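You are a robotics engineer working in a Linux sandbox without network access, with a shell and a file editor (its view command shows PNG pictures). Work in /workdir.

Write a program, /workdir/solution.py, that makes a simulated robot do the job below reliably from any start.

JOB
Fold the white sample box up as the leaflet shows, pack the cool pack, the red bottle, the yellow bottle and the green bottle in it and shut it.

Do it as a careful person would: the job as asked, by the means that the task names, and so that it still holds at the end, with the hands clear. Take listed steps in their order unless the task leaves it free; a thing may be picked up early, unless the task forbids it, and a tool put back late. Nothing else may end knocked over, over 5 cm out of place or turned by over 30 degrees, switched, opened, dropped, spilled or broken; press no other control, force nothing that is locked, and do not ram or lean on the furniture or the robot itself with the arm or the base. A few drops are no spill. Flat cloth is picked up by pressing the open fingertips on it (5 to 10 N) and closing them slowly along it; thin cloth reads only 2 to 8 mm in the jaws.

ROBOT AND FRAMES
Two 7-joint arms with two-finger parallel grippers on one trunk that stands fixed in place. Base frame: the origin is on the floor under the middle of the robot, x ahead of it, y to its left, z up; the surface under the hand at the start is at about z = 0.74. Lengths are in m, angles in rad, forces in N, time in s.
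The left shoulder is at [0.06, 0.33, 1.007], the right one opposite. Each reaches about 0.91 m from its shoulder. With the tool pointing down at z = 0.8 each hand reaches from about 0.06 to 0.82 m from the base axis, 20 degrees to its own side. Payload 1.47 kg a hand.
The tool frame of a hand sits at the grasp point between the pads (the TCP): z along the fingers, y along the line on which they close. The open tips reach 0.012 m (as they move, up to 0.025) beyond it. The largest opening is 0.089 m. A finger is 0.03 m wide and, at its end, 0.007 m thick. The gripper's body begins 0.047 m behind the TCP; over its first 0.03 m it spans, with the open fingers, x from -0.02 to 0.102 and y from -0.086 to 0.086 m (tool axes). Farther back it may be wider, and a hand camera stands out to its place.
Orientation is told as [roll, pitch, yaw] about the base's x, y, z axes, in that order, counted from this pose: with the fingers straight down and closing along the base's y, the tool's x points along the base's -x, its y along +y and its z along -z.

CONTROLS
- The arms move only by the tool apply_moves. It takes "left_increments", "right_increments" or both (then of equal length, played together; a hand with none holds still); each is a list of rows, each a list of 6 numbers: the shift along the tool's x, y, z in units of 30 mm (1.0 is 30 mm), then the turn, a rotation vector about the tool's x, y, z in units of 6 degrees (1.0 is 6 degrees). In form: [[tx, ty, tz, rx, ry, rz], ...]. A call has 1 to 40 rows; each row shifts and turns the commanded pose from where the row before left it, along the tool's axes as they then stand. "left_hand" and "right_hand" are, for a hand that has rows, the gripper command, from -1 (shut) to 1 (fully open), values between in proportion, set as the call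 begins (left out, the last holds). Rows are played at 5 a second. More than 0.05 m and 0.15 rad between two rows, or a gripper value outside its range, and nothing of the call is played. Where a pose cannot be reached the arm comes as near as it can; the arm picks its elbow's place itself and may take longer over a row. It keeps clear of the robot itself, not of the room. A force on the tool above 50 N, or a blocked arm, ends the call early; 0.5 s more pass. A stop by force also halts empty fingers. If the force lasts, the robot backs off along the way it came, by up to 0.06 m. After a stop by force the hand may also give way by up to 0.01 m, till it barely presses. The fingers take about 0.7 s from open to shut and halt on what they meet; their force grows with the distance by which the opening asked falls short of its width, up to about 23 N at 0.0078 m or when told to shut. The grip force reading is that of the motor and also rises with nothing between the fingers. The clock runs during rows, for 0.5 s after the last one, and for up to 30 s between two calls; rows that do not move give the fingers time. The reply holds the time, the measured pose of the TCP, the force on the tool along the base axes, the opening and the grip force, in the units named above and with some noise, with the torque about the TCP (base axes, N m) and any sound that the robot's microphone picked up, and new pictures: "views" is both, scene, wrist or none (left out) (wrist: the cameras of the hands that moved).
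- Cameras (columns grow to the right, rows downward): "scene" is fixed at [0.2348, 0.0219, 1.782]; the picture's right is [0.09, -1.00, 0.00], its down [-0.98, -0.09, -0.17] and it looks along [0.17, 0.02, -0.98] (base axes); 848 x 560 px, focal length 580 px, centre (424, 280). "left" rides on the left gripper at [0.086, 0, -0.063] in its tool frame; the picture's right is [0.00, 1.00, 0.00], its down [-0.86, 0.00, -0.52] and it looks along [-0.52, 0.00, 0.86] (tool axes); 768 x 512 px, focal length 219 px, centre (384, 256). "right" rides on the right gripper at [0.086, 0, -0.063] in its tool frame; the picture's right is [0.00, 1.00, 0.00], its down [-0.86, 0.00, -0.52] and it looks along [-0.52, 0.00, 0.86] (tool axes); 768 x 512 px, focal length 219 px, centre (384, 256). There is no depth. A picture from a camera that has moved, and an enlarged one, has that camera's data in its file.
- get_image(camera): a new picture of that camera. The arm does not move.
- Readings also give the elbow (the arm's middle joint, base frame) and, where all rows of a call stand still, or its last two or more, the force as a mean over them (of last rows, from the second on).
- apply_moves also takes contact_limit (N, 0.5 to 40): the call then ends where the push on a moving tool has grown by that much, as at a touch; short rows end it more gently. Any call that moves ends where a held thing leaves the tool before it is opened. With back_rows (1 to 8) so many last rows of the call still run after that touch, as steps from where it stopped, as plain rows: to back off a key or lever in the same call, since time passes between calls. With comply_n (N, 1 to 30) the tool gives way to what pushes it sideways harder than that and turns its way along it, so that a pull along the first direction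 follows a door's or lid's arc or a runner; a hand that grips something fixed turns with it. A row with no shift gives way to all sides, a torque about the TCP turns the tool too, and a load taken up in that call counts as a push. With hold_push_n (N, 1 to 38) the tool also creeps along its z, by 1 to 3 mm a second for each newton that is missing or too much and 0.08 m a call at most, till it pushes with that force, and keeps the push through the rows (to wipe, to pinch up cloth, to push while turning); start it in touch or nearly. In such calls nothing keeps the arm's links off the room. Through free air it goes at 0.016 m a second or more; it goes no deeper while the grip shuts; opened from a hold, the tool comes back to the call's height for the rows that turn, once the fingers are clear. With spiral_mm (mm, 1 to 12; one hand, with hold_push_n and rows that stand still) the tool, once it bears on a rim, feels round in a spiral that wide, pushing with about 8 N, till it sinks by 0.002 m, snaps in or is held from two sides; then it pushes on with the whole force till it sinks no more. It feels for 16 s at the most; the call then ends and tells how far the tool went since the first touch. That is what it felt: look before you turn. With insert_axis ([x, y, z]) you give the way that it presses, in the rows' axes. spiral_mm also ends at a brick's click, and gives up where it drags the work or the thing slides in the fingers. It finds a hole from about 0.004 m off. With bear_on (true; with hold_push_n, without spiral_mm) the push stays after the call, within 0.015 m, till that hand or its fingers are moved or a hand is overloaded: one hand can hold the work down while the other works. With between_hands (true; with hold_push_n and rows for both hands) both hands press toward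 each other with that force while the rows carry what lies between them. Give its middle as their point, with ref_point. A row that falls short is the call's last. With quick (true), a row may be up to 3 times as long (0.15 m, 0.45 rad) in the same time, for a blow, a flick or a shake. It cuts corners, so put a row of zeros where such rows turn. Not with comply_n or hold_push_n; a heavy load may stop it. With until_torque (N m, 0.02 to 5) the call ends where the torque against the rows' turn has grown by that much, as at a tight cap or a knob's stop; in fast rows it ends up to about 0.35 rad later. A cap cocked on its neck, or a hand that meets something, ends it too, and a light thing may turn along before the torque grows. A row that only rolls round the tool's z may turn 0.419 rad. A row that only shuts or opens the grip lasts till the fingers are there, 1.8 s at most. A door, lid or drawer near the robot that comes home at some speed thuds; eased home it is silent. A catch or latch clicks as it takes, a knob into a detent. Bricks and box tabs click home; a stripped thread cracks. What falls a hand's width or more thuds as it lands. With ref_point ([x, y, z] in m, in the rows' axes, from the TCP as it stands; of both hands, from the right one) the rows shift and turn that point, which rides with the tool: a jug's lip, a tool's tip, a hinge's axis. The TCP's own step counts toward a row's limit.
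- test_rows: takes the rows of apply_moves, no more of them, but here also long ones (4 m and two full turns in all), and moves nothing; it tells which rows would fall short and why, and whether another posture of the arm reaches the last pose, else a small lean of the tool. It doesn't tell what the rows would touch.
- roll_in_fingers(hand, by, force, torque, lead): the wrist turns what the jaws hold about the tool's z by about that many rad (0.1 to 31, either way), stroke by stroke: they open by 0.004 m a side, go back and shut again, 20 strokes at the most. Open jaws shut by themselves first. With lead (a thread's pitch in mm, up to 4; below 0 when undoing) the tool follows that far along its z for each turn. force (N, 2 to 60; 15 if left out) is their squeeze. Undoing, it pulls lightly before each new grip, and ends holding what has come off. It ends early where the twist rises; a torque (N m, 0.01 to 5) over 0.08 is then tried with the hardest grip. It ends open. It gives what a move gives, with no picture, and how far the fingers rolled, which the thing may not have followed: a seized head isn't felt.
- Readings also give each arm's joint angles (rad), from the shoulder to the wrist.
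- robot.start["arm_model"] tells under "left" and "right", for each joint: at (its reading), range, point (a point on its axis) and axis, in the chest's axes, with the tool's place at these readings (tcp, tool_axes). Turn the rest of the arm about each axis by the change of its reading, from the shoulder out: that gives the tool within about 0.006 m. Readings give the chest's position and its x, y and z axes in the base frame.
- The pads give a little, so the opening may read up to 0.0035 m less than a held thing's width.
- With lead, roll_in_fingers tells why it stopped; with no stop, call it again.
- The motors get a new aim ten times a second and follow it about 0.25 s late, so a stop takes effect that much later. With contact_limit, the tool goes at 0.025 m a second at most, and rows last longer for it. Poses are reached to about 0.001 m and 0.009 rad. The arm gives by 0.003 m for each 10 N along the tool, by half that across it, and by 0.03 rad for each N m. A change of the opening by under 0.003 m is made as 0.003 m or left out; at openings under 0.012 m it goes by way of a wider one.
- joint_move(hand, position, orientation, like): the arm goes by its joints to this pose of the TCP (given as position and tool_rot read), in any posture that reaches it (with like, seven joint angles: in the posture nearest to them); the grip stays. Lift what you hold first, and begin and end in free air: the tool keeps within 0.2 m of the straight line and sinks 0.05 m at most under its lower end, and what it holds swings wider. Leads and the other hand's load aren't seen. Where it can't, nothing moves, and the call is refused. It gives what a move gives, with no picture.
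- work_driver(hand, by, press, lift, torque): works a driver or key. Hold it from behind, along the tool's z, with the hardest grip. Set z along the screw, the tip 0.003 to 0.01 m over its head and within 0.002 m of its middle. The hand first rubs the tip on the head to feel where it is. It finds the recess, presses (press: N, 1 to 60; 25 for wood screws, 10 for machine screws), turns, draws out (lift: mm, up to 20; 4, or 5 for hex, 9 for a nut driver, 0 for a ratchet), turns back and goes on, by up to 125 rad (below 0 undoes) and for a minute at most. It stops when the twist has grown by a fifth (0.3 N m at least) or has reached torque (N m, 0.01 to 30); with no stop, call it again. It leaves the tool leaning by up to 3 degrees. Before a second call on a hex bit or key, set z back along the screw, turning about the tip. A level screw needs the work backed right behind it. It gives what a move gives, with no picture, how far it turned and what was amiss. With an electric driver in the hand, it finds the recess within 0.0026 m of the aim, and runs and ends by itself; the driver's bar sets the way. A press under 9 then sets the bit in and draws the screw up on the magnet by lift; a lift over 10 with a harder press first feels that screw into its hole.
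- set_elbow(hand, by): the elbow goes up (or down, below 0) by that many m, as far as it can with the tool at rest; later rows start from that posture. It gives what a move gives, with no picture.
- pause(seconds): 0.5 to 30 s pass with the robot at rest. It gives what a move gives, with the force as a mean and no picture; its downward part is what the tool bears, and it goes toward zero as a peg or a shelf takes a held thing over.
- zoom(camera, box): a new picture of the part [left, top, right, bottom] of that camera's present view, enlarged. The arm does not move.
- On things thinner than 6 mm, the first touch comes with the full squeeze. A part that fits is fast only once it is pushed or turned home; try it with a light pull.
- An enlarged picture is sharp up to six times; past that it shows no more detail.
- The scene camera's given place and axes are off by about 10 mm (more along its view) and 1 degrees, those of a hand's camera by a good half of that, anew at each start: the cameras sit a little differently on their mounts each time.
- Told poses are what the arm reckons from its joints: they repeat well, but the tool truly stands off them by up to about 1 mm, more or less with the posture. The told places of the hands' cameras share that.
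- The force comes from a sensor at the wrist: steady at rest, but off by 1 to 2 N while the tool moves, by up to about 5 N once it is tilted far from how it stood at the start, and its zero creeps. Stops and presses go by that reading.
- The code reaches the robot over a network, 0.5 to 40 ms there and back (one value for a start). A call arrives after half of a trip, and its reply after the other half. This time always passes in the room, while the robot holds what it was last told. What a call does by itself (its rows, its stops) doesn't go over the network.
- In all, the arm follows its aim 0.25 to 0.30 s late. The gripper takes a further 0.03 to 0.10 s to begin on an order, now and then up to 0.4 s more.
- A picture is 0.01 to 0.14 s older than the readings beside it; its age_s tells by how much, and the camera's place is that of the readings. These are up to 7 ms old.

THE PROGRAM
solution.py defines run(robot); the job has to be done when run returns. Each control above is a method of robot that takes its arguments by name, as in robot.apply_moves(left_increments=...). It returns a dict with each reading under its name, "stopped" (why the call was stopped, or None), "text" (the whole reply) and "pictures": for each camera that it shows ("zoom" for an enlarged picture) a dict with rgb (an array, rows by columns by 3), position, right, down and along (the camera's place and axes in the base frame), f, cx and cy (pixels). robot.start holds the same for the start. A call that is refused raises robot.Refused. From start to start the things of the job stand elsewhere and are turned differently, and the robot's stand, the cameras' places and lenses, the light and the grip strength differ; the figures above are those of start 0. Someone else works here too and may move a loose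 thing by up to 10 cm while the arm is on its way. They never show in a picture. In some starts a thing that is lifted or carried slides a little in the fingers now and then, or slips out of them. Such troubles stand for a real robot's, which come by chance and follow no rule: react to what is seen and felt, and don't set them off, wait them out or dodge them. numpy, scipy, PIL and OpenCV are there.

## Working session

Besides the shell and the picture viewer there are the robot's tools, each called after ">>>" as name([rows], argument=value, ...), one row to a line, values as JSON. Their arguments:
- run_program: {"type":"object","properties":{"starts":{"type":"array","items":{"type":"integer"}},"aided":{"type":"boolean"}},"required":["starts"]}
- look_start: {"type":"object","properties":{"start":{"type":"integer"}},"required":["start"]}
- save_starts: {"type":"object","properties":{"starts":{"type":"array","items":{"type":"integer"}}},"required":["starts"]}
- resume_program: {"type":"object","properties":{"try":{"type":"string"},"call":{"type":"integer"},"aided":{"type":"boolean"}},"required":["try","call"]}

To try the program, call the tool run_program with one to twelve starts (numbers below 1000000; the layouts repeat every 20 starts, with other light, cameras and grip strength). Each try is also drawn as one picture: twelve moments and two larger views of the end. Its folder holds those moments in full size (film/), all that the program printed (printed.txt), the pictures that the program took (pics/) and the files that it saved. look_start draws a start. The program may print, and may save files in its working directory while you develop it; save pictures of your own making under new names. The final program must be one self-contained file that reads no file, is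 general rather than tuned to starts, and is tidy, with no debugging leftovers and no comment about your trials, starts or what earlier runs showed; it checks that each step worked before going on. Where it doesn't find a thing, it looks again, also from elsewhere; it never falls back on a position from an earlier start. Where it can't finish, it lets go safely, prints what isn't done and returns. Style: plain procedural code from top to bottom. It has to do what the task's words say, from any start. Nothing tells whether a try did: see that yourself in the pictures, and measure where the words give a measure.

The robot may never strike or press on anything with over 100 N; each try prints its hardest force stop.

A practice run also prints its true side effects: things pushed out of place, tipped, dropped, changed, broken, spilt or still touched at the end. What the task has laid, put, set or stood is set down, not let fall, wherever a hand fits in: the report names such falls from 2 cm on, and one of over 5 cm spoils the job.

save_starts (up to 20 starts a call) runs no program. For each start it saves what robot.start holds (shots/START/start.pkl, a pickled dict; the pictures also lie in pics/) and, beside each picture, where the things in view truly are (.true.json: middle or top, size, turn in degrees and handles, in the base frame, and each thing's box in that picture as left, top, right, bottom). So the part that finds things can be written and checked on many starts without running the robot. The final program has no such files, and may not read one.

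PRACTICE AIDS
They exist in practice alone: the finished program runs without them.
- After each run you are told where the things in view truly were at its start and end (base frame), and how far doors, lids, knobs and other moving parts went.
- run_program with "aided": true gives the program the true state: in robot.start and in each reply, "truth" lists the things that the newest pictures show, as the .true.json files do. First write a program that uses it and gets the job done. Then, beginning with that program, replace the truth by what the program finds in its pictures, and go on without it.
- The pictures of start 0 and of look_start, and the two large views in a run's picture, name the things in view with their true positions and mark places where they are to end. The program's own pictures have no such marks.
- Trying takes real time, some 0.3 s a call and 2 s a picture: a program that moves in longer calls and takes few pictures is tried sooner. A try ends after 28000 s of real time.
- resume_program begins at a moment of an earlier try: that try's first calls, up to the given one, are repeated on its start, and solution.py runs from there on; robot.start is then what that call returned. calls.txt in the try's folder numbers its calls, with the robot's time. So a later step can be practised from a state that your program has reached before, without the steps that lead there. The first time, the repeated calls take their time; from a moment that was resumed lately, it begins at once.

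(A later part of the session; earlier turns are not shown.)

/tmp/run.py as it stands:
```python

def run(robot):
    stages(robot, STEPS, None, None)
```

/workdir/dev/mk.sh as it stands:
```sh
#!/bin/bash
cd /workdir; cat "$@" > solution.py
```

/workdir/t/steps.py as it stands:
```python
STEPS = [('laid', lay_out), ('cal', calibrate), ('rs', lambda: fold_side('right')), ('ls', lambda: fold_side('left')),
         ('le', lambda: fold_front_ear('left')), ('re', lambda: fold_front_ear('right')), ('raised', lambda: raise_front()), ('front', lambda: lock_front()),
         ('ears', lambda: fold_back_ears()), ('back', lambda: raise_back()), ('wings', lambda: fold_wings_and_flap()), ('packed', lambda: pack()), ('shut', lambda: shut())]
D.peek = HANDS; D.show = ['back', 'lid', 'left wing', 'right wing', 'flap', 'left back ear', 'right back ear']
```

```bash
cd /workdir && ls && wc -l src/*.py t/*.py && cat go.sh mk.sh && ls -d runs/* tries/* 2>/dev/null | tail -20
```

```text
__pycache__
dev
go.sh
mk.sh
pics
runs
shots
solution.py
src
start0
t
   70 src/a_head.py
   94 src/b_model.py
  191 src/c_vision.py
  226 src/d_motion.py
  138 src/e_survey.py
  160 src/f_plan.py
  277 src/g_tray.py
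  123 src/h_lid.py
   85 src/i_items.py
  180 src/j_pack.py
   95 src/k_shut.py
    8 src/y_main.py
  110 t/devlog.py
   44 t/lib.py
    1 t/nopeek.py
   10 t/r1.py
   14 t/r2.py
    9 t/show.py
    4 t/steps.py
   11 t/t1.py
   16 t/t2.py
    9 t/t3.py
   13 t/t4.py
   12 t/t5.py
   12 t/t6.py
   18 t/t7.py
   30 t/t8.py
   14 t/x.py
 1974 total
#!/bin/bash
# go.sh [from] [upto]
cd /workdir; f=${1:+\'$1\'}; u=${2:+\'$2\'}; [ "$1" = "-" ] && f=
printf "\ndef run(robot):\n    stages(robot, STEPS, ${f:-None}, ${u:-None})\n" > /tmp/run.py
./mk.sh t/steps.py $EXTRA /tmp/run.py
#!/bin/bash
cd /workdir; cat src/[a-y]_*.py t/devlog.py "$@" > solution.py; python3 -m py_compile solution.py && wc -l solution.py
runs/060_start4
runs/060_start5
runs/060_start7
runs/060_start8
runs/060_start9
runs/061_start2
runs/062_start1
runs/063_start2
runs/064_start2
runs/065_start11
runs/065_start12
runs/065_start13
runs/065_start14
runs/065_start15
runs/065_start16
runs/065_start17
runs/065_start18
runs/065_start19
runs/065_start2
runs/065_start9
```

```bash
cd /workdir && cat src/a_head.py src/b_model.py src/d_motion.py
```

```text
"""Fold the sample box, pack the cool pack and the three bottles in it and shut it.

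Lengths are in mm and angles in degrees, except where the robot is spoken to. Heights count from
the table. The box frame sits under the middle of the box's base: x across, y toward the lid.
"""
import re
from types import SimpleNamespace

import cv2
import numpy as np
from scipy import ndimage, sparse
from scipy.optimize import least_squares
from scipy.sparse.csgraph import dijkstra
from scipy.spatial.transform import Rotation

HANDS = ('left', 'right')
EX, EY, UP = np.eye(3)
TOOL_DOWN = np.diag([-1.0, 1.0, -1.0])
CAMERA = np.array([86.0, 0.0, -63.0])
TABLE = 740.0
OPEN = 88.8
CARD = 3.0

S = SimpleNamespace()


class Trouble(Exception):
    """A step could not be done."""


# ---------------------------------------------------------------- geometry

def vec(*values):
    return np.array(values, float)


def unit(v):
    return np.asarray(v, float) / np.linalg.norm(v, axis=-1, keepdims=True)


def cos(degrees):
    return np.cos(np.radians(degrees))


def sin(degrees):
    return np.sin(np.radians(degrees))


def wrap(degrees):
    return (degrees + 180) % 360 - 180


def turn(axis, degrees):
    x, y, z = axis
    k = np.array([[0, -z, y], [z, 0, -x], [-y, x, 0]])
    return np.eye(3) + sin(degrees) * k + (1 - cos(degrees)) * k @ k


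def axes(fingers, camera):
    """Tool axes from the way that the fingers point and the side that the camera is on."""
    z = unit(fingers)
    x = unit(camera - z * (z @ camera))
    return np.stack([x, np.cross(z, x), z], 1)


def tip_reach(gap):
    """How far the fingertips stand out beyond the TCP at this opening."""
    return np.sqrt(55 ** 2 - (gap / 2 - 9) ** 2) - 30.04


# ---------------------------------------------------------------- the box as hinged panels

def make_panels():
    """For each panel: its parent, a point of its crease, the way out from the crease, its outline
    on the flat blank and which sides of that outline are cut edges."""
    def across(*half):
        return [(-x, y) for x, y in reversed(half)] + list(half)

    panels = {
        'base': (None, (0, 0), (0, 1), across((96.5, -69), (96.5, 69)), ()),
        'front': ('base', (0, -69), (0, -1), across((97, -69), (97, -112.2)), ()),
        'top': ('front', (0, -112.2), (0, -1), across((93.5, -112.2), (93.5, -119)), ()),
        'inner': ('top', (0, -119), (0, -1), across(
            (93.5, -119), (91, -159.3), (70.5, -159.31), (36, -159.32)), (2, 4, 7)),
        'back': ('base', (0, 69), (0, 1), across((96.5, 69), (96.5, 112)), (0, 2)),
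        'lid': ('back', (0, 112), (0, 1), across((92, 112), (92, 240.3)), ()),
        'flap': ('lid', (0, 240.3), (0, 1), across((87.3, 240.3), (75.5, 274.5)), (0, 2, 3)),
    }
    for side, s in (('left', -1), ('right', 1)):
        def mirrored(*points):
            return [(s * x, y) for x, y in points]

        panels[side + ' side'] = ('base', (s * 96.5, 0), (s, 0), mirrored(
            (96.5, -65.8), (139.5, -65.8), (139.5, 65.8), (96.5, 65.8)), (1,))
        panels[side + ' front ear'] = (side + ' side', (0, -65.8), (0, -1), mirrored(
            (99.3, -65.8), (137.6, -65.8), (137.6, -101), (127.6, -121.1), (99.3, -121.1)), (1, 2, 3))
        panels[side + ' back ear'] = (side + ' side', (0, 65.8), (0, 1), mirrored(
            (99.3, 65.8), (137.6, 65.8), (137.6, 96), (127.6, 116.4), (99.3, 116.4)), (1, 2, 3))
        panels[side + ' wing'] = ('lid', (s * 92, 0), (s, 0), mirrored(
            (92, 118.3), (98.8, 119.8), (106.4, 124.3), (113, 132), (120.8, 143.8), (127, 156.5), (127, 220),
            (92, 233.3)), (2, 3, 4, 5, 6))
    return panels


def make_rims():
    """Points along both rims of every cut edge, and along the outer edges of the front wall's top and
    of the lid: panel, place, direction, way out and face."""
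    top, lid = (list(PANELS).index(name) for name in ('top', 'lid'))
    rims = [(panel, vec(x, y, 0.6), EX, np.zeros(3), -UP) for x in range(-84, 85, 4)
            for panel, y in ((top, -111.2), (top, -120), (lid, 111), (lid, 241.3))]
    rims += [(lid, vec(x, y, 0.6), EY, np.zeros(3), -UP) for x in (-93, 93) for y in range(122, 232, 4)]
    for index, (_, _, _, outline, cuts) in enumerate(PANELS.values()):
        corners = np.array([(x, y, CARD / 2) for x, y in outline])
        for side in cuts:
            a, b = corners[side], corners[(side + 1) % len(corners)]
            along = unit(b - a)
            out = np.cross(along, UP)
            out *= np.sign(out @ (a - corners.mean(0)))
            count = int(np.linalg.norm(b - a) / 4)
            for share in (np.arange(count) + 1) / (count + 1):
                for face in (UP, -UP):
                    rims.append((index, a + share * (b - a) + face * CARD / 2, along, out, face))
    return [np.array(column) for column in zip(*rims)]


PANELS = make_panels()
RIM_PANEL, *RIMS = make_rims()


def panel_frames(box):
    """Rotation and offset that take each panel from the flat blank to where it is on the table."""
    frames = {}
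    for name, (parent, crease, out, _, _) in PANELS.items():
        if parent is None:
            frames[name] = turn(UP, box['yaw']), vec(box['x'], box['y'], 0)
            continue
        rot, offset = frames[parent]
        fold = turn((out[1], -out[0], 0), box.get(name, 0))
        pivot = vec(*crease, CARD / 2)
        frames[name] = rot @ fold, rot @ (pivot - fold @ pivot) + offset
    return frames


def placed_rims(box):
    rots, offsets = (np.array(part)[RIM_PANEL] for part in zip(*panel_frames(box).values()))
    point, along, out, face = (np.einsum('nij,nj->ni', rots, v) for v in RIMS)
    return point + offsets, along, out, face


def hidden_by_card(box, points, eye):
    hidden = np.zeros(len(points), bool)
    for index, (name, (rot, offset)) in enumerate(panel_frames(box).items()):
        local = (points - offset) @ rot
        ray = unit((eye - points) @ rot)
        distance = (CARD / 2 - local[:, 2]) / (ray[:, 2] + 1e-9)
        hit = local[:, :2] + distance[:, None] * ray[:, :2]
        corners = np.array(PANELS[name][3], float)
        sides = np.roll(corners, -1, 0) - corners
        way = hit[:, None] - corners
        cross = sides[:, 0] * way[..., 1] - sides[:, 1] * way[..., 0]
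        hidden |= (distance > 2) & (RIM_PANEL != index) & ((cross > 0).all(1) | (cross < 0).all(1))
    return hidden


# ---------------------------------------------------------------- the arms

JOINT_GIVE = vec(0.9, 0.78, 1.05, 1.25, 0.8, 1.2, 1.0) * 1e-6


def read_pose(reply, hand):
    rot = Rotation.from_euler('xyz', reply[hand + '_tool_rot']).as_matrix() @ TOOL_DOWN
    return 1000 * np.array(reply[hand + '_position']) - UP * TABLE, rot


def read_arm(start, hand):
    model, chest = start['arm_model'][hand], np.array(start['chest axes'])
    origin = 1000 * np.array(start['chest position']) - UP * TABLE
    return SimpleNamespace(
        at=np.array(model['at']), limits=np.array(model['range']).T,
        points=origin + 1000 * np.array(model['point']) @ chest, axes=unit(np.array(model['axis']) @ chest),
        tcp=origin + 1000 * np.array(model['tcp']) @ chest,
        rot=Rotation.from_matrix((np.array(model['tool_axes']) @ chest).T).as_matrix())


def arm_at(hand, joints):
    """The tool's pose at these joint angles, and the place and direction of each joint's axis."""
    arm, rot, offset = S.arms[hand], np.eye(3), np.zeros(3)
    points, directions = np.zeros((2, 7, 3))
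    for k in range(7):
        points[k], directions[k] = rot @ arm.points[k] + offset, rot @ arm.axes[k]
        rot = rot @ turn(arm.axes[k], np.degrees(joints[k] - arm.at[k]))
        offset = points[k] - rot @ arm.points[k]
    return rot @ arm.tcp + offset, rot @ arm.rot, points, directions


def posture_for(hand, pose, out=0):
    """Joint angles that reach the pose with the elbow up and so far out to the left, or None."""
    arm = S.arms[hand]
    bearing = heading(pose[0] - 250 * pose[1][:, 2] - arm.points[0])
    easy = vec(np.radians(bearing) * arm.axes[0][2] + out / 80, -out / 300, -out / 80, 1.8, 0, 1.3, 0)
    side = toward(bearing + 90)
    for roll in (0, -2, 2):
        joints = easy + roll * np.eye(7)[6]
        for count in range(50):
            position, rot, points, directions = arm_at(hand, joints)
            miss = np.r_[(pose[0] - position) / 1000, 0.2 * Rotation.from_matrix(pose[1] @ rot.T).as_rotvec()]
            slopes = np.vstack([np.cross(directions, position - points).T / 1000, 0.2 * directions.T])
            inverse = slopes.T @ np.linalg.inv(slopes @ slopes.T + 1e-4 * np.eye(6))
            step = inverse @ miss * min(1, 0.1 / np.linalg.norm(miss))
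            if count < 35:
                swivel = np.r_[np.cross(directions[:3], points[3] - points[:3]) @ side, np.zeros(4)]
                pull = swivel * (out - (points[3] - points[0]) @ side) / 1e5 if out else 0
                step += (np.eye(7) - inverse @ slopes) @ (
                    pull + (easy - joints) * (0, 0.05, 0.3, 0, 0.1, 0.05, 0.02) * (0.1 if out else 1))
            joints = np.clip(joints + step * 0.4 / max(0.4, abs(step).max()),
                             arm.limits[0] + 0.15, arm.limits[1] - 0.15)
        if np.linalg.norm(miss) < 1e-3 and joints[3] > 0.55:
            return joints
    return None


def give(hand, wrist=1.0):
    """How far the fingertips yield for each newton, in the box's axes. The wrist's share ends at 25 N."""
    position, rot, points, directions = arm_at(hand, S.last[hand + '_joint angles'])
    levers = np.cross(directions, position + 24 * rot[:, 2] - points).T
    world = levers * JOINT_GIVE @ levers.T + wrist * (0.19 * np.eye(3) + 0.08 * np.outer(rot[:, 2], rot[:, 2]))
    return box_axes().T @ world @ box_axes()


def box_axes():
    return turn(UP, S.box['yaw'])


def on_box(tip, rot, gap=0.0, point=(0, 0), box=None):
    """The pose that puts a point at the level of the fingertips at tip; all in the box's frame."""
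    box = box or S.box
    frame = turn(UP, box['yaw'])
    return vec(box['x'], box['y'], 0) + frame @ (tip - rot @ vec(*point, tip_reach(gap))), frame @ rot


def shifted(hand, by):
    position, rot = S.aim[hand]
    return position + box_axes() @ by, rot


def opening(hand):
    return 1000 * S.last[hand + '_finger_gap']


def fingertips(hand):
    position, rot = read_pose(S.last, hand)
    return (position + rot[:, 2] * tip_reach(opening(hand)) - (S.box['x'], S.box['y'], 0)) @ box_axes()


def aimed_tips(hand):
    position, rot = S.aim[hand]
    return (position + rot[:, 2] * tip_reach(0) - (S.box['x'], S.box['y'], 0)) @ box_axes()


def force(hand):
    return np.array(S.last.get(hand + '_mean force', S.last[hand + '_force'])) @ box_axes()


def other(hand):
    return HANDS[hand == 'left']


def take_reply(reply):
    S.last = reply
    S.clicks += str(reply.get('heard', '')).count('click')
    return reply


def between(a, b, share):
    swing = Rotation.from_matrix(a[1].T @ b[1]).as_rotvec()
    return a[0] + share * (b[0] - a[0]), a[1] @ Rotation.from_rotvec(share * swing).as_matrix()


def increment(a, b):
    swing = Rotation.from_matrix(a[1].T @ b[1]).as_rotvec(degrees=True)
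    return np.r_[(b[0] - a[0]) @ a[1] / 30, swing / 6]


def move(paths, grips=None, step=30, swing=7, settle=0, touch=None, carrying=False):
    """Take the hands through their poses together, by at most step and swing a row, and set the
    openings in grips. True if the end was reached, False if a touch or a lost load came first."""
    grips = grips or {}
    paths = {hand: [path] if isinstance(path, tuple) else list(path) for hand, path in paths.items()}
    paths.update({hand: [S.aim[hand]] for hand in grips if hand not in paths})
    rows = [dict(S.aim)]
    for k in range(max(map(len, paths.values()))):
        last, goal = rows[-1], {hand: path[min(k, len(path) - 1)] for hand, path in paths.items()}
        parts = np.array([increment(last[hand], goal[hand]).reshape(2, 3) for hand in goal])
        count = max(1, int(np.ceil((np.linalg.norm(parts, axis=2) * (30 / step, 6 / swing)).max() - 1e-6)))
        rows += [{**last, **{hand: between(last[hand], goal[hand], (n + 1) / count) for hand in goal}}
                 for n in range(count)]
    rows = rows[1:] + rows[-1:] * settle
    moving = list(paths)
    for _ in range(len(rows) + 3):
        part = [S.aim] + rows[:40]
        order = {hand + '_increments': [increment(a[hand], b[hand]).tolist() for a, b in zip(part, part[1:])]
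                 for hand in moving}
        order.update({hand + '_hand': float(np.clip(2 * gap / OPEN - 1, -1, 1)) for hand, gap in grips.items()})
        if touch:
            order['contact_limit'] = touch
        stopped = take_reply(S.robot.apply_moves(**order))['stopped']
        if not stopped and 'out of reach' in S.last['text']:
            S.aim = {hand: read_pose(S.last, hand) for hand in HANDS}
            raise Trouble('an arm fell short of where it had to be')
        if not stopped:
            S.aim, rows = dict(part[-1]), rows[40:]
            if not rows:
                return True
            continue
        S.aim = {hand: read_pose(S.last, hand) for hand in HANDS}
        let_go = 'left the tool' in stopped
        if not let_go and not touch:
            raise Trouble('an arm was stopped: ' + stopped)
        if carrying or not let_go:
            return False
        row = re.search(r'row (\d+)', stopped)
        rows, moving = rows[min(int(row[1]) if row else 40, len(rows)) - 1:], HANDS
        rows.insert(0, {hand: between(S.aim[hand], rows[0][hand], 0.5) for hand in HANDS})
    raise Trouble('an arm keeps being stopped')


def go(hand, path, gap=None, **how):
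    return move({hand: path}, None if gap is None else {hand: gap}, **how)


def grip(hand, gap, settle=3):
    move({}, {hand: gap}, settle=settle)


def lower(hand, pose):
    """Go down gently to a pose in free air."""
    if not go(hand, pose, step=20, settle=2, touch=6):
        go(hand, shifted(hand, UP * 25))
        raise Trouble(f'the {hand} hand met something on its way down')


def swing_to(hand, pose, out=0):
    """Go by the joints to a pose high above the table, with the elbow up."""
    joints = posture_for(hand, pose, out)
    if joints is None:
        raise Trouble(f'the {hand} arm cannot reach that far')
    reply = take_reply(S.robot.joint_move(
        hand=hand, position=((pose[0] + UP * TABLE) / 1000).tolist(), like=joints.tolist(),
        orientation=Rotation.from_matrix(pose[1] @ TOOL_DOWN).as_euler('xyz').tolist()))
    S.aim[hand] = pose
    if reply['stopped']:
        S.aim = {hand: read_pose(reply, hand) for hand in HANDS}
        raise Trouble('an arm was stopped: ' + reply['stopped'])


def heading(v):
    return np.degrees(np.arctan2(v[1], v[0]))


def toward(degrees):
    return vec(cos(degrees), sin(degrees), 0)


def roll_of(hand, pose):
    """How far the camera's side is turned from pointing away from the shoulder."""
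    side = pose[1][:, 0] - pose[1][2, 0] * (pose[1][:, 2] - UP) / (pose[1][2, 2] - 1)
    return wrap(heading(side) - heading(pose[0] - S.arms[hand].points[0]))


def way_to(hand, pose, clear):
    """Poses that take a hand up to where its fingertips are clear, across and down to pose, without
    turning its wrist through the limit."""
    start, end = ((position + UP * max(0, clear + 24 - position[2]), rot) for position, rot in (S.aim[hand], pose))
    middle = between(start, end, 0.5)
    if abs(roll_of(hand, end) - roll_of(hand, start)) > 150:
        roll = (roll_of(hand, end) + roll_of(hand, start)) / 2
        middle = middle[0], axes(-UP, toward(heading(middle[0] - S.arms[hand].points[0]) + roll))
    return [start, middle, end, pose]


def travel(poses, clear, grips=None):
    move({hand: way_to(hand, pose, clear) for hand, pose in poses.items()}, grips, step=35, swing=8, settle=1)


def fly(hand, pose, gap, out=0):
    """Go high over everything to a pose, and set the elbow right before coming down."""
    path = way_to(hand, pose, 170)
    go(hand, path[:-1], gap, step=35, swing=8)
    swing_to(hand, path[-2], out)
    go(hand, pose, settle=1)
```

```bash
cd /workdir && cat src/c_vision.py src/e_survey.py src/f_plan.py
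```

```text
# ---------------------------------------------------------------- pictures

def camera(view, mounts=None):
    """Place and axes of a view's camera, corrected for how it truly sits on its mount."""
    error = [(mounts or S.mounts)[view.hand, k] for k in range(6)]
    return (view.position + view.axes @ error[:3],
            view.axes @ Rotation.from_rotvec(np.radians(error[3:])).as_matrix())


def project(view, points, mounts=None):
    eye, rot = camera(view, mounts)
    local = (points - eye) @ rot
    return view.centre + view.f * local[..., :2] / np.maximum(local[..., 2:], 1)


def on_plane(view, pixels, height):
    eye, rot = camera(view)
    rays = np.concatenate([(pixels - view.centre) / view.f, np.ones_like(pixels[..., :1])], -1) @ rot.T
    return eye + rays * (height - eye[2]) / np.minimum(rays[..., 2:], -1e-3)


def sample(image, pixels):
    """The image at these pixels, 0 outside it."""
    pixels = np.asarray(pixels, np.float32) - 0.5
    grid = pixels.reshape(len(pixels), -1, 2)
    return cv2.remap(image, grid, None, cv2.INTER_LINEAR).reshape(pixels.shape[:-1] + image.shape[2:])


def hand_balls(reply, hand):
    """Balls (middle, radius) that together cover a hand and its wrist."""
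    gap = 1000 * reply[hand + '_finger_gap']
    tip = tip_reach(gap)
    balls = [((x, s * (gap / 2 + 5), tip - back), 10)
             for s in (-1, 1) for x in (-11, 0, 11) for back in range(4, 50, 9)]
    balls += [((0, s * (gap / 2 + 10 + share * (36 - gap / 2)), tip - 48 - 20 * share), 19)
              for s in (-1, 1) for share in (0, 0.5, 1)]
    balls += [((0, y, -70), 30) for y in (-40, -20, 0, 20, 40)]
    balls += [((x, 0, z), 50) for x, z in ((0, -100), (55, -100), (0, -150), (0, -200), (0, -250))]
    position, rot = read_pose(reply, hand)
    return [(position + rot @ middle, radius) for middle, radius in balls]


def make_view(reply, hand, key=None):
    """A hand camera's picture, with a mask of the part that the hands leave clear."""
    picture = reply['pictures'][key or hand]
    rgb = np.asarray(picture['rgb'])
    position, rot = read_pose(reply, hand)
    view = SimpleNamespace(
        hand=hand, rgb=rgb, f=picture['f'], centre=vec(picture['cx'], picture['cy']),
        position=position + rot @ CAMERA,
        axes=np.stack([picture['right'], picture['down'], picture['along']], 1),
        light=np.log(cv2.GaussianBlur(rgb.astype(np.float32), (0, 0), 0.6) + 25))
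    eye, rot = camera(view)
    rows, columns = np.mgrid[2:rgb.shape[0]:4, 2:rgb.shape[1]:4]
    rays = unit(np.dstack([columns - view.centre[0], rows - view.centre[1], np.full(rows.shape, view.f)]))
    clear = rays[..., 1] < 0.78 * rays[..., 2]
    for owner in HANDS:
        for middle, radius in hand_balls(reply, owner)[:-5 if owner == hand else None]:
            way = (middle - eye) @ rot
            clear &= rays @ way < np.sqrt(max(way @ way - (radius + S.mount_doubt) ** 2, 0))
    clear[[0, -1]] = clear[:, [0, -1]] = False
    view.clear = cv2.resize(clear.astype(np.float32), rgb.shape[1::-1])
    return view


# ---------------------------------------------------------------- finding the box

def rims_in_view(view, box, mounts=None):
    """The rim points that a view shows, and for each the way in the picture across its edge and
    whether the dark cut face shows on that side."""
    point, along, out, face = placed_rims(box)
    eye, _ = camera(view, mounts)
    sight = unit(eye - point)
    pixel = project(view, point, mounts)
    across = unit(project(view, point + along, mounts) - pixel + 1e-9)[:, ::-1] * (1, -1)
    width = ((project(view, point - face * CARD, mounts) - pixel) * across).sum(1)
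    across *= np.where(width < 0, -1, 1)[:, None]
    dark = ((sight * out).sum(1) > 0) & (abs(width) > 0.7)
    shown = dark | ((sight * face).sum(1) > 0)
    shown &= (abs((sight * along).sum(1)) < 0.93) & ~hidden_by_card(box, point, eye)
    return shown, pixel, across, dark


def edge_maps(view, slack):
    """For eight directions, how clearly an edge of that direction lies within slack pixels."""
    gx, gy = (cv2.Sobel(view.light, -1, *order) / 8 for order in ((1, 0), (0, 1)))
    xx, yy, xy = (cv2.GaussianBlur((a * b).mean(2), (0, 0), 1.0) for a, b in ((gx, gx), (gy, gy), (gx, gy)))
    energy = np.hypot(xx - yy, 2 * xy)
    strength = np.clip((np.sqrt(energy) - 0.012) / 0.03, 0, 1) * view.clear
    direction = np.arctan2(2 * xy, xx - yy)
    disc = cv2.getStructuringElement(cv2.MORPH_ELLIPSE, (2 * slack + 1, 2 * slack + 1))
    maps = np.array([cv2.GaussianBlur(cv2.dilate(
        strength * np.maximum(np.cos(direction - np.float32(k * np.pi / 4)), 0) ** 2, disc), (0, 0), slack / 2)
        for k in range(8)])
    return maps - 0.8 * maps.mean(0)


def edge_score(view, maps, points, along):
    """The summed edge evidence for each set of points, which run in these directions."""
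    pixel = project(view, points)
    way = project(view, points + along) - pixel
    kind = np.round(np.arctan2(way[..., 0], -way[..., 1]) * 8 / np.pi).astype(int) % 8
    column, row = np.clip(pixel, 0, np.array(maps.shape[:0:-1]) - 1).astype(int).T
    return maps[kind, row.T, column.T].sum(-1)


def search_box(views, box, spread, turning, step):
    """The likeliest places of a box of this shape, up to spread and turning away from its own."""
    maps = [edge_maps(view, max(2, round(0.7 * step * view.f / camera(view)[0][2]))) for view in views]
    shown = np.any([rims_in_view(view, box)[0] for view in views], 0)
    keep = np.flatnonzero(shown & (RIMS[3][:, 2] > 0) | shown & ~np.roll(shown, 1))[::3]
    points, along = (part[keep] for part in placed_rims(box)[:2])
    pivot = points.mean(0) * (1, 1, 0)
    shifts = np.arange(-spread, spread + 1, step)
    shifts = np.stack(np.meshgrid(shifts, shifts, [0], indexing='ij'), -1).reshape(-1, 1, 3)
    turns = np.arange(-turning, turning + 0.1, step / 2.5)
    scores = np.array([sum(edge_score(view, m, (points - pivot) @ turn(UP, t).T + pivot + shifts,
                                      along @ turn(UP, t).T) for view, m in zip(views, maps)) for t in turns])
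    cube = scores.reshape(len(turns), *[round(len(shifts) ** 0.5)] * 2)
    peaks = np.flatnonzero(cube == ndimage.maximum_filter(cube, 5))
    for peak in peaks[np.argsort(-scores.flat[peaks])][:4]:
        t, shift = turns[peak // len(shifts)], shifts[peak % len(shifts), 0]
        x, y, _ = turn(UP, t) @ (vec(box['x'], box['y'], 0) - pivot) + pivot + shift
        yield dict(box, x=x, y=y, yaw=wrap(box['yaw'] + t))


def match_edges(view, box, mounts, reach):
    """For each rim point in view, the likeliest edge within reach steps across it. A step is a pixel,
    or a millimetre where that is more."""
    shown, pixel, across, dark = rims_in_view(view, box, mounts)
    index = np.flatnonzero(shown & (sample(view.clear, pixel) > 0.99))
    if not len(index):
        return index, pixel[index], across[index], np.zeros(0)
    eye, rot = camera(view, mounts)
    size = np.maximum(1, view.f / ((placed_rims(box)[0][index] - eye) @ rot[:, 2:]))
    pixel, across, dark = pixel[index], across[index] * size, dark[index]
    steps = np.arange(-reach - 1, reach + 1.1, 0.5)
    strip = pixel[:, None, None] + steps[:, None, None] * across[:, None, None]
    strip = strip + np.arange(-2, 3)[:, None] * (across[:, ::-1] * (1, -1))[:, None, None]
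    profile = sample(view.light, strip).mean(2)
    slope, steps = profile[:, 2:] - profile[:, :-2], steps[1:-1]
    strength = np.where(dark[:, None], -slope.mean(2), np.sqrt((slope ** 2).mean(2)))
    strength[sample(view.clear, strip[:, 1:-1, 2]) < 0.99] = 0
    left, middle, right = strength[:, :-2], strength[:, 1:-1], strength[:, 2:]
    merit = (middle >= left) * (middle > right) * np.sqrt(np.maximum(middle - 0.012, 0))
    merit *= np.exp(-(steps[1:-1] / reach) ** 2)
    best = np.arange(len(index)), merit.argmax(1)
    fine = 0.25 * (left - right)[best] / np.minimum((left - 2 * middle + right)[best], -1e-6)
    found = pixel + across * (steps[1:-1][best[1]] + np.clip(fine, -0.5, 0.5))[:, None]
    return index, found, across / size ** 2, (merit[best] > 0) * np.clip((middle[best] - 0.012) / 0.03, 0, 1)


def fit_box(views, box, doubt, reaches=(8, 6, 4, 3, 2, 2)):
    """Move the box's place, its folds or the cameras' mounts, each as far as its doubt suggests,
    till the rims lie on the pictures' edges. 'seen' tells which share of them then do, 'merit' how
    many more than by chance."""
    prior = {**S.mounts, **box}
    keys, spread = list(doubt), np.array(list(doubt.values()), float)

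    def varied(change):
        return {**prior, **{k: prior.get(k, 0) + c for k, c in zip(keys, change * spread)}}

    def misses(change):
        state = varied(change)
        points = placed_rims(state)[0]
        return np.concatenate([((project(view, points[index], state) - found) * across).sum(1)
                               for view, (index, found, across, _) in zip(views, matches)])

    change = np.zeros(len(keys))
    for reach in reaches:
        matches = [match_edges(view, varied(change), varied(change), reach) for view in views]
        strength = np.concatenate([match[3] for match in matches])
        miss = misses(change)
        slopes = np.zeros((len(miss), len(keys)))
        for k, nudge in enumerate(np.eye(len(keys)) / 1000):
            slopes[:, k] = 1000 * (misses(change + nudge) - miss)
        step = np.zeros(len(keys))
        for _ in range(8):
            weight = 0.5 * strength / (1 + ((miss + slopes @ step) / (0.35 * reach)) ** 2) ** 2
            step = -np.linalg.solve(slopes.T * weight @ slopes + np.eye(len(keys)),
                                    slopes.T * weight @ miss + change)
        change = change + step
    state = varied(change)
    good = strength * (abs(misses(change)) < 1)
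    return {**state, 'seen': good.sum() / max(len(good), 1), 'merit': (good - 0.3).sum()}


def merit_of(views, box):
    return fit_box(views, box, {}, (2,))['merit']


# ---------------------------------------------------------------- keeping track of the box

MIDDLE = vec(0, 57, 0)
PLACE = dict(x=15, y=15, yaw=8)


def snap(hand):
    return make_view({**S.last, 'pictures': S.robot.get_image(camera=hand)['pictures']}, hand)


def lookout(hand, spot, height, roll=0, tilt=16):
    """A pose with the camera over a spot, or as near to it as the arm reaches with ease."""
    away = heading(spot[:2] - S.arms[hand].points[0, :2])
    side = toward(away + roll)
    rot = axes(side * sin(tilt) - UP * cos(tilt), side)
    for short in sorted(range(-150, 400, 30), key=abs):
        pose = vec(*spot[:2], height) - toward(away) * short - rot @ CAMERA, rot
        if pose[0][0] < 600 and posture_for(hand, pose) is not None:
            return pose
    raise Trouble(f'the {hand} arm cannot look there')


def parked(hand):
    return lookout(hand, vec(440, 540 if hand == 'left' else -220), 300)


def box_point(point, box=None):
    box = box or S.box
    return vec(box['x'], box['y'], 0) + point @ turn(UP, box['yaw']).T


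def mount_doubt(*hands):
    return {(hand, k): doubt for hand in hands for k, doubt in enumerate((5, 5, 10, 0.6, 0.6, 0.6))}


def without_mounts(state):
    return {key: value for key, value in state.items() if key not in S.mounts}


def apart(a, b):
    """How far the box's corners lie apart between two places."""
    corners = vec(96, 69, 0) * [(1, 1, 0), (1, -1, 0), (-1, 1, 0), (-1, -1, 0)]
    return np.linalg.norm(box_point(corners, a) - box_point(corners, b), axis=1).max()


def spot_blank(view):
    """The flat blank, wherever a view shows it, or None."""
    nadir = camera(view)[0]
    fits = [fit_box([view], box, {**PLACE, **mount_doubt(view.hand)})
            for box in search_box([view], dict(x=nadir[0] + 40, y=nadir[1], yaw=0), 276, 180, 12)]
    best = max(fits, key=lambda fit: fit['merit'])
    return without_mounts(best) if best['seen'] > 0.7 and best['merit'] > 80 else None


def find_blank(spot):
    """Look for the flat blank from above a spot, then from elsewhere; give the view that found it."""
    for spot in (spot, vec(480, 250), vec(420, 430), vec(600, 250), vec(440, 80)):
        travel({'left': lookout('left', spot, 320)}, 150, {'left': 0})
        view = snap('left')
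        S.box = spot_blank(view)
        if S.box:
            return view
    raise Trouble('the blank is not to be seen')


def watching(hand, height=170):
    """A pose from which this hand's camera sees the whole box while the other's does so too."""
    return on_box(vec(115 if hand == 'right' else -115, 30, height), axes(vec(0, 0.2, -1), EY))


def calibrate():
    """Look at the flat blank from several sides and work out how the cameras sit on the hands."""
    for _ in range(3):
        views = []
        for hand in HANDS:
            middle = box_point(MIDDLE)
            aside = 110 * toward(heading(middle - S.arms[hand].points[0]) + 90)
            for way in (1, -1):
                travel({other(hand): parked(other(hand)),
                        hand: lookout(hand, middle + way * aside, 280, way * 80)}, 150)
                views.append(snap(hand))
            views.append(snap(other(hand)))
        travel({hand: watching(hand) for hand in HANDS}, 150)
        views += [snap(hand) for hand in HANDS]
        S.box = spot_blank(views[-2]) or S.box
        fit = fit_box(views, S.box, {**PLACE, **mount_doubt(*HANDS)}, (14, 12, 10, 8, 6, 4, 3, 2, 2))
        S.box = without_mounts(fit)
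        alone = [fit_box([views[k]], fit, PLACE) for k in (0, 1, 3, 4, 6, 7)]
        if all(one['seen'] > 0.55 and apart(one, fit) < 3 for one in alone):
            S.mounts, S.mount_doubt = {key: fit[key] for key in S.mounts}, 2
            return
    raise Trouble('the cameras give no steady view of the blank')


def fit_folds(views, box, folds):
    """Fit the box's place and the folds, after trying each of these through its range of angles."""
    box = fit_box(views, box, dict(x=4, y=4, yaw=2))
    for name, (low, high) in folds.items():
        tried = [{**box, name: angle} for angle in np.arange(low, high + 1, 2.5)]
        box = max(tried, key=lambda state: merit_of(views, state))
    bent = {name: 3 for name in PANELS if name in folds or name in box and name not in S.locked}
    return fit_box(views, box, dict(bent, x=3, y=3, yaw=1.5), (4, 3, 2, 2))


def trusted(fit):
    return fit['seen'] > 0.55 and fit['merit'] > 25


def track(hands, folds=None):
    """Update the box from these hands' cameras where they stand. False if it is not made out."""
    views, folds = [snap(hand) for hand in hands], folds or {}
    fit = fit_folds(views, S.box, folds)
    if not trusted(fit) or fit['seen'] < 0.75:
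        fits = [fit_folds(views, fit_box(views, box, PLACE), folds)
                for box in search_box(views, S.box, 136, 45, 8)]
        best = max(fits, key=lambda one: one['merit'])
        if best['merit'] > 1.25 * fit['merit'] + 5 or not trusted(fit) and best['merit'] > fit['merit']:
            fit = best
    if trusted(fit):
        S.box = without_mounts(fit)
    return trusted(fit)


def overview(folds=None, hands=HANDS):
    """Look at the box from above, and from higher up if that is not enough."""
    for height in (170, 230, 280):
        travel({hand: watching(hand, height) for hand in hands}, 90)
        if track(hands, folds):
            return
    raise Trouble('the box is not to be seen')


def stayed(hands):
    """Whether the box still is where it was last seen."""
    before = S.box
    return track(hands) and apart(before, S.box) < 4


# ---------------------------------------------------------------- making room to work

CELL = 5
MAP_X, MAP_Y = np.arange(100, 1000, CELL), np.arange(-450, 750, CELL)
OUTLINE = RIMS[0][::8] * (1, 1, 0)


def map_table(views):
    """Find the table's near edge, and for each cell of the table how far it is from other things."""
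    cells = np.stack(np.meshgrid(MAP_X, MAP_Y, 4.0, indexing='ij'), -1)[:, :, 0]
    votes, sights = np.zeros((2,) + cells.shape[:2])
    for view in views:
        light = cv2.GaussianBlur(view.light, (0, 0), 0.9)
        slope = np.sqrt(sum(cv2.Sobel(light, -1, *order) ** 2 for order in ((1, 0), (0, 1))).mean(2)) / 8
        sharp = slope - cv2.blur(np.minimum(slope, 0.03), (15, 15)) > max(0.009, 2.5 * np.percentile(slope, 25))
        pixels = project(view, cells)
        edge = sample(cv2.dilate(sharp.astype(np.float32), np.ones((3, 3))), pixels) > 0.3
        weight = (sample(view.clear, pixels) > 0.99) * unit(camera(view)[0] - cells)[..., 2] ** 3
        votes += weight * ndimage.binary_dilation(edge)
        sights += weight
    blank = np.zeros(sights.shape, np.uint8)
    for panel in PANELS.values():
        corners = box_point(np.c_[panel[3], np.zeros(len(panel[3]))])[:, :2] - (MAP_X[0], MAP_Y[0])
        cv2.fillConvexPoly(blank, np.round(corners[:, ::-1] / CELL).astype(np.int32), 1)
    blank = ndimage.distance_transform_edt(1 - blank) < 4.5
    things = (votes > 0.45 * sights) & ~blank
    ahead = (MAP_Y > -250) & (MAP_Y < 550)
    lines = things[:, ahead].sum(1) > 0.7 * (~blank[:, ahead]).sum(1)
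    S.edge = MAP_X[lines & (MAP_X < min(400, box_point(MIDDLE)[0] - 80))].max(initial=MAP_X[0]) - CELL
    things[MAP_X < S.edge + 20] = False
    labels, _ = ndimage.label(things)
    things &= np.bincount(labels.ravel())[labels] > 150
    things = ndimage.binary_fill_holes(ndimage.binary_closing(things, np.ones((7, 7))))
    S.room = CELL * (ndimage.distance_transform_edt(~things) - ndimage.distance_transform_edt(things) + 1)


def placed(places, points):
    """Where points of the box lie for each of many places (x, y, yaw)."""
    x, y, yaw = np.moveaxis(np.asarray(places), -1, 0)[..., None]
    return (x + cos(yaw) * points[:, 0] - sin(yaw) * points[:, 1],
            y + sin(yaw) * points[:, 0] + cos(yaw) * points[:, 1])


def crowding(places, points):
    """How badly these points of the box come near other things or the robot."""
    x, y = placed(places, points)
    room = ndimage.map_coordinates(S.room, [(x - MAP_X[0]) / CELL, (y - MAP_Y[0]) / CELL], order=1, mode='nearest')
    return (np.maximum(0, 25 - np.minimum(room, x - 150).min(-1)) / 8) ** 2


def awkwardness(places, points, best):
    """How ill these places suit the work, given the place that suits the arms best."""
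    x, y, yaw = np.moveaxis(places, -1, 0)
    stretch = np.hypot(x - S.arms['right'].points[0, 0], y - S.arms['right'].points[0, 1])
    return (crowding(places, points) + ((x - best[0]) / 50) ** 2 + ((y - best[1]) / 50) ** 2
            + (wrap(yaw - best[2]) / 7) ** 2 + (np.maximum(0, stretch - 680) / 20) ** 2
            + (np.maximum(0, S.edge + 110 - x) / 8) ** 2)


def best_place(points, best):
    places = best + np.mgrid[-100:101:10, -80:161:10, -16:17:2].reshape(3, -1).T
    return places[np.argmin(awkwardness(places, points, best))]


def place_of(box):
    return vec(box['x'], box['y'], box['yaw'])


def box_at(place):
    return {**S.box, 'x': place[0], 'y': place[1], 'yaw': place[2]}


def plan_drag(goal):
    """Places that take the flat blank to the goal, clear of other things."""
    middles = np.moveaxis(np.mgrid[250:730:15, 40:520:15, -180:180:5], 0, -1).astype(float)
    places = np.stack([part[..., 0] for part in placed(middles, -MIDDLE[None])] + [middles[..., 2]], -1)
    overhang = np.maximum(0, S.edge + 170 - middles[..., 0]) / 20
    cost = (1 + 3 * crowding(places, OUTLINE) + overhang ** 2).ravel()
    nodes = np.arange(cost.size).reshape(places.shape[:3])
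    links = []
    for step in np.mgrid[-1:2, -1:2, -1:2].reshape(3, -1).T[:13]:
        a, b = nodes[1:-1, 1:-1].ravel(), np.roll(nodes, step, (0, 1, 2))[1:-1, 1:-1].ravel()
        links.append((np.linalg.norm(step) * (cost[a] + cost[b]), a, b))
    length, a, b = (np.concatenate(part) for part in zip(*links))
    places = places.reshape(-1, 3)
    first, last = (np.argmin(np.hypot(*(places - end)[:, :2].T) + 3 * abs(wrap(places[:, 2] - end[2])))
                   for end in (place_of(S.box), goal))
    before = dijkstra(sparse.csr_matrix((length, (a, b)), (cost.size,) * 2), False, last, True)[1]
    route = [first]
    while before[route[-1]] >= 0:
        route.append(before[route[-1]])
    path = np.vstack([place_of(S.box), places[route[1:-1]], goal])
    path[:, 2] = np.unwrap(path[:, 2], period=360)
    path[1:-1] = (path[:-2] + path[1:-1] + path[2:]) / 3
    return path


def drag(path):
    """Press the left hand's open fingers on a wing or a side and slide the blank along the path,
    as far as that hold allows."""
    def pressing(place, spot, by=np.zeros(3)):
        return on_box(spot + by, axes(-UP, -np.sign(spot[0]) * EX), OPEN, box=box_at(place))

    def lasts(spot):
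        for count, place in enumerate(path):
            position, rot = pose = pressing(place, spot)
            if (not 250 < np.linalg.norm((position - S.arms['left'].points[0])[:2]) < 680
                    or abs(roll_of('left', pose)) > 150 or position[0] - 50 * abs(rot[0, 1]) < S.edge + 15):
                return count
        return len(path)

    wings, sides = ([vec(s * x, y, CARD + 0.4) for s in (-1, 1)] for x, y in ((111, 178), (118, 0)))
    spot = max(wings, key=lasts)
    if lasts(spot) < min(4, len(path)):
        spot = max(wings + sides, key=lasts)
    path = path[:lasts(spot)]
    if len(path) < 2:
        raise Trouble('the blank is out of reach')
    travel({'left': pressing(path[0], spot, UP * 130)}, 150)
    seen = spot_blank(snap('left'))
    if seen and apart(seen, S.box) > 20:
        return
    go('left', pressing(path[0], spot, UP * 35), OPEN)
    lower('left', pressing(path[0], spot, UP * 6))
    rest = force('left')[2]
    go('left', pressing(path[0], spot, -give('left') @ UP * 18), step=3, settle=2)
    load = 18
    for k in range(1, len(path), 6):
        load += np.clip(0.6 * (18 - force('left')[2] + rest), -4, 4)
        by = -give('left') @ UP * load
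        go('left', [pressing(place, spot, by) for place in path[k:k + 6]], step=14, swing=4.5, settle=2)
        S.box = box_at(path[k:k + 6][-1])
    go('left', shifted('left', UP * 60))


FOLDING_ROOM = np.vstack([OUTLINE, [(165, -30, 0), (165, 30, 0), (150, -110, 0), (20, -200, 0)]])
FOLDING_PLACE = vec(450, 240, -62)


def lay_out():
    """Slide the blank to where both hands can work on it."""
    swing_to('right', parked('right'))
    swing_to('left', lookout('left', S.aim['left'][0], 320))
    grip('right', 0, 0)
    first = spot_blank(S.views[0])
    views = [find_blank(box_point(MIDDLE, first) if first else S.aim['left'][0]), snap('right')]
    for hand, spot in (('right', vec(560, -60)), ('right', None), ('left', vec(640, 330))):
        travel({hand: parked(hand) if spot is None else lookout(hand, spot, 340)}, 200)
        views += [] if spot is None else [snap(hand)]
    map_table(S.views + views)
    goal = best_place(FOLDING_ROOM, FOLDING_PLACE)
    least = awkwardness(goal[None], FOLDING_ROOM, FOLDING_PLACE)[0]
    for count in range(8):
        if awkwardness(place_of(S.box)[None], FOLDING_ROOM, FOLDING_PLACE)[0] < least + 0.8 + 0.5 * count:
            return
        drag(plan_drag(goal))
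        find_blank(box_point(MIDDLE))
    raise Trouble('the blank could not be slid into place')
```

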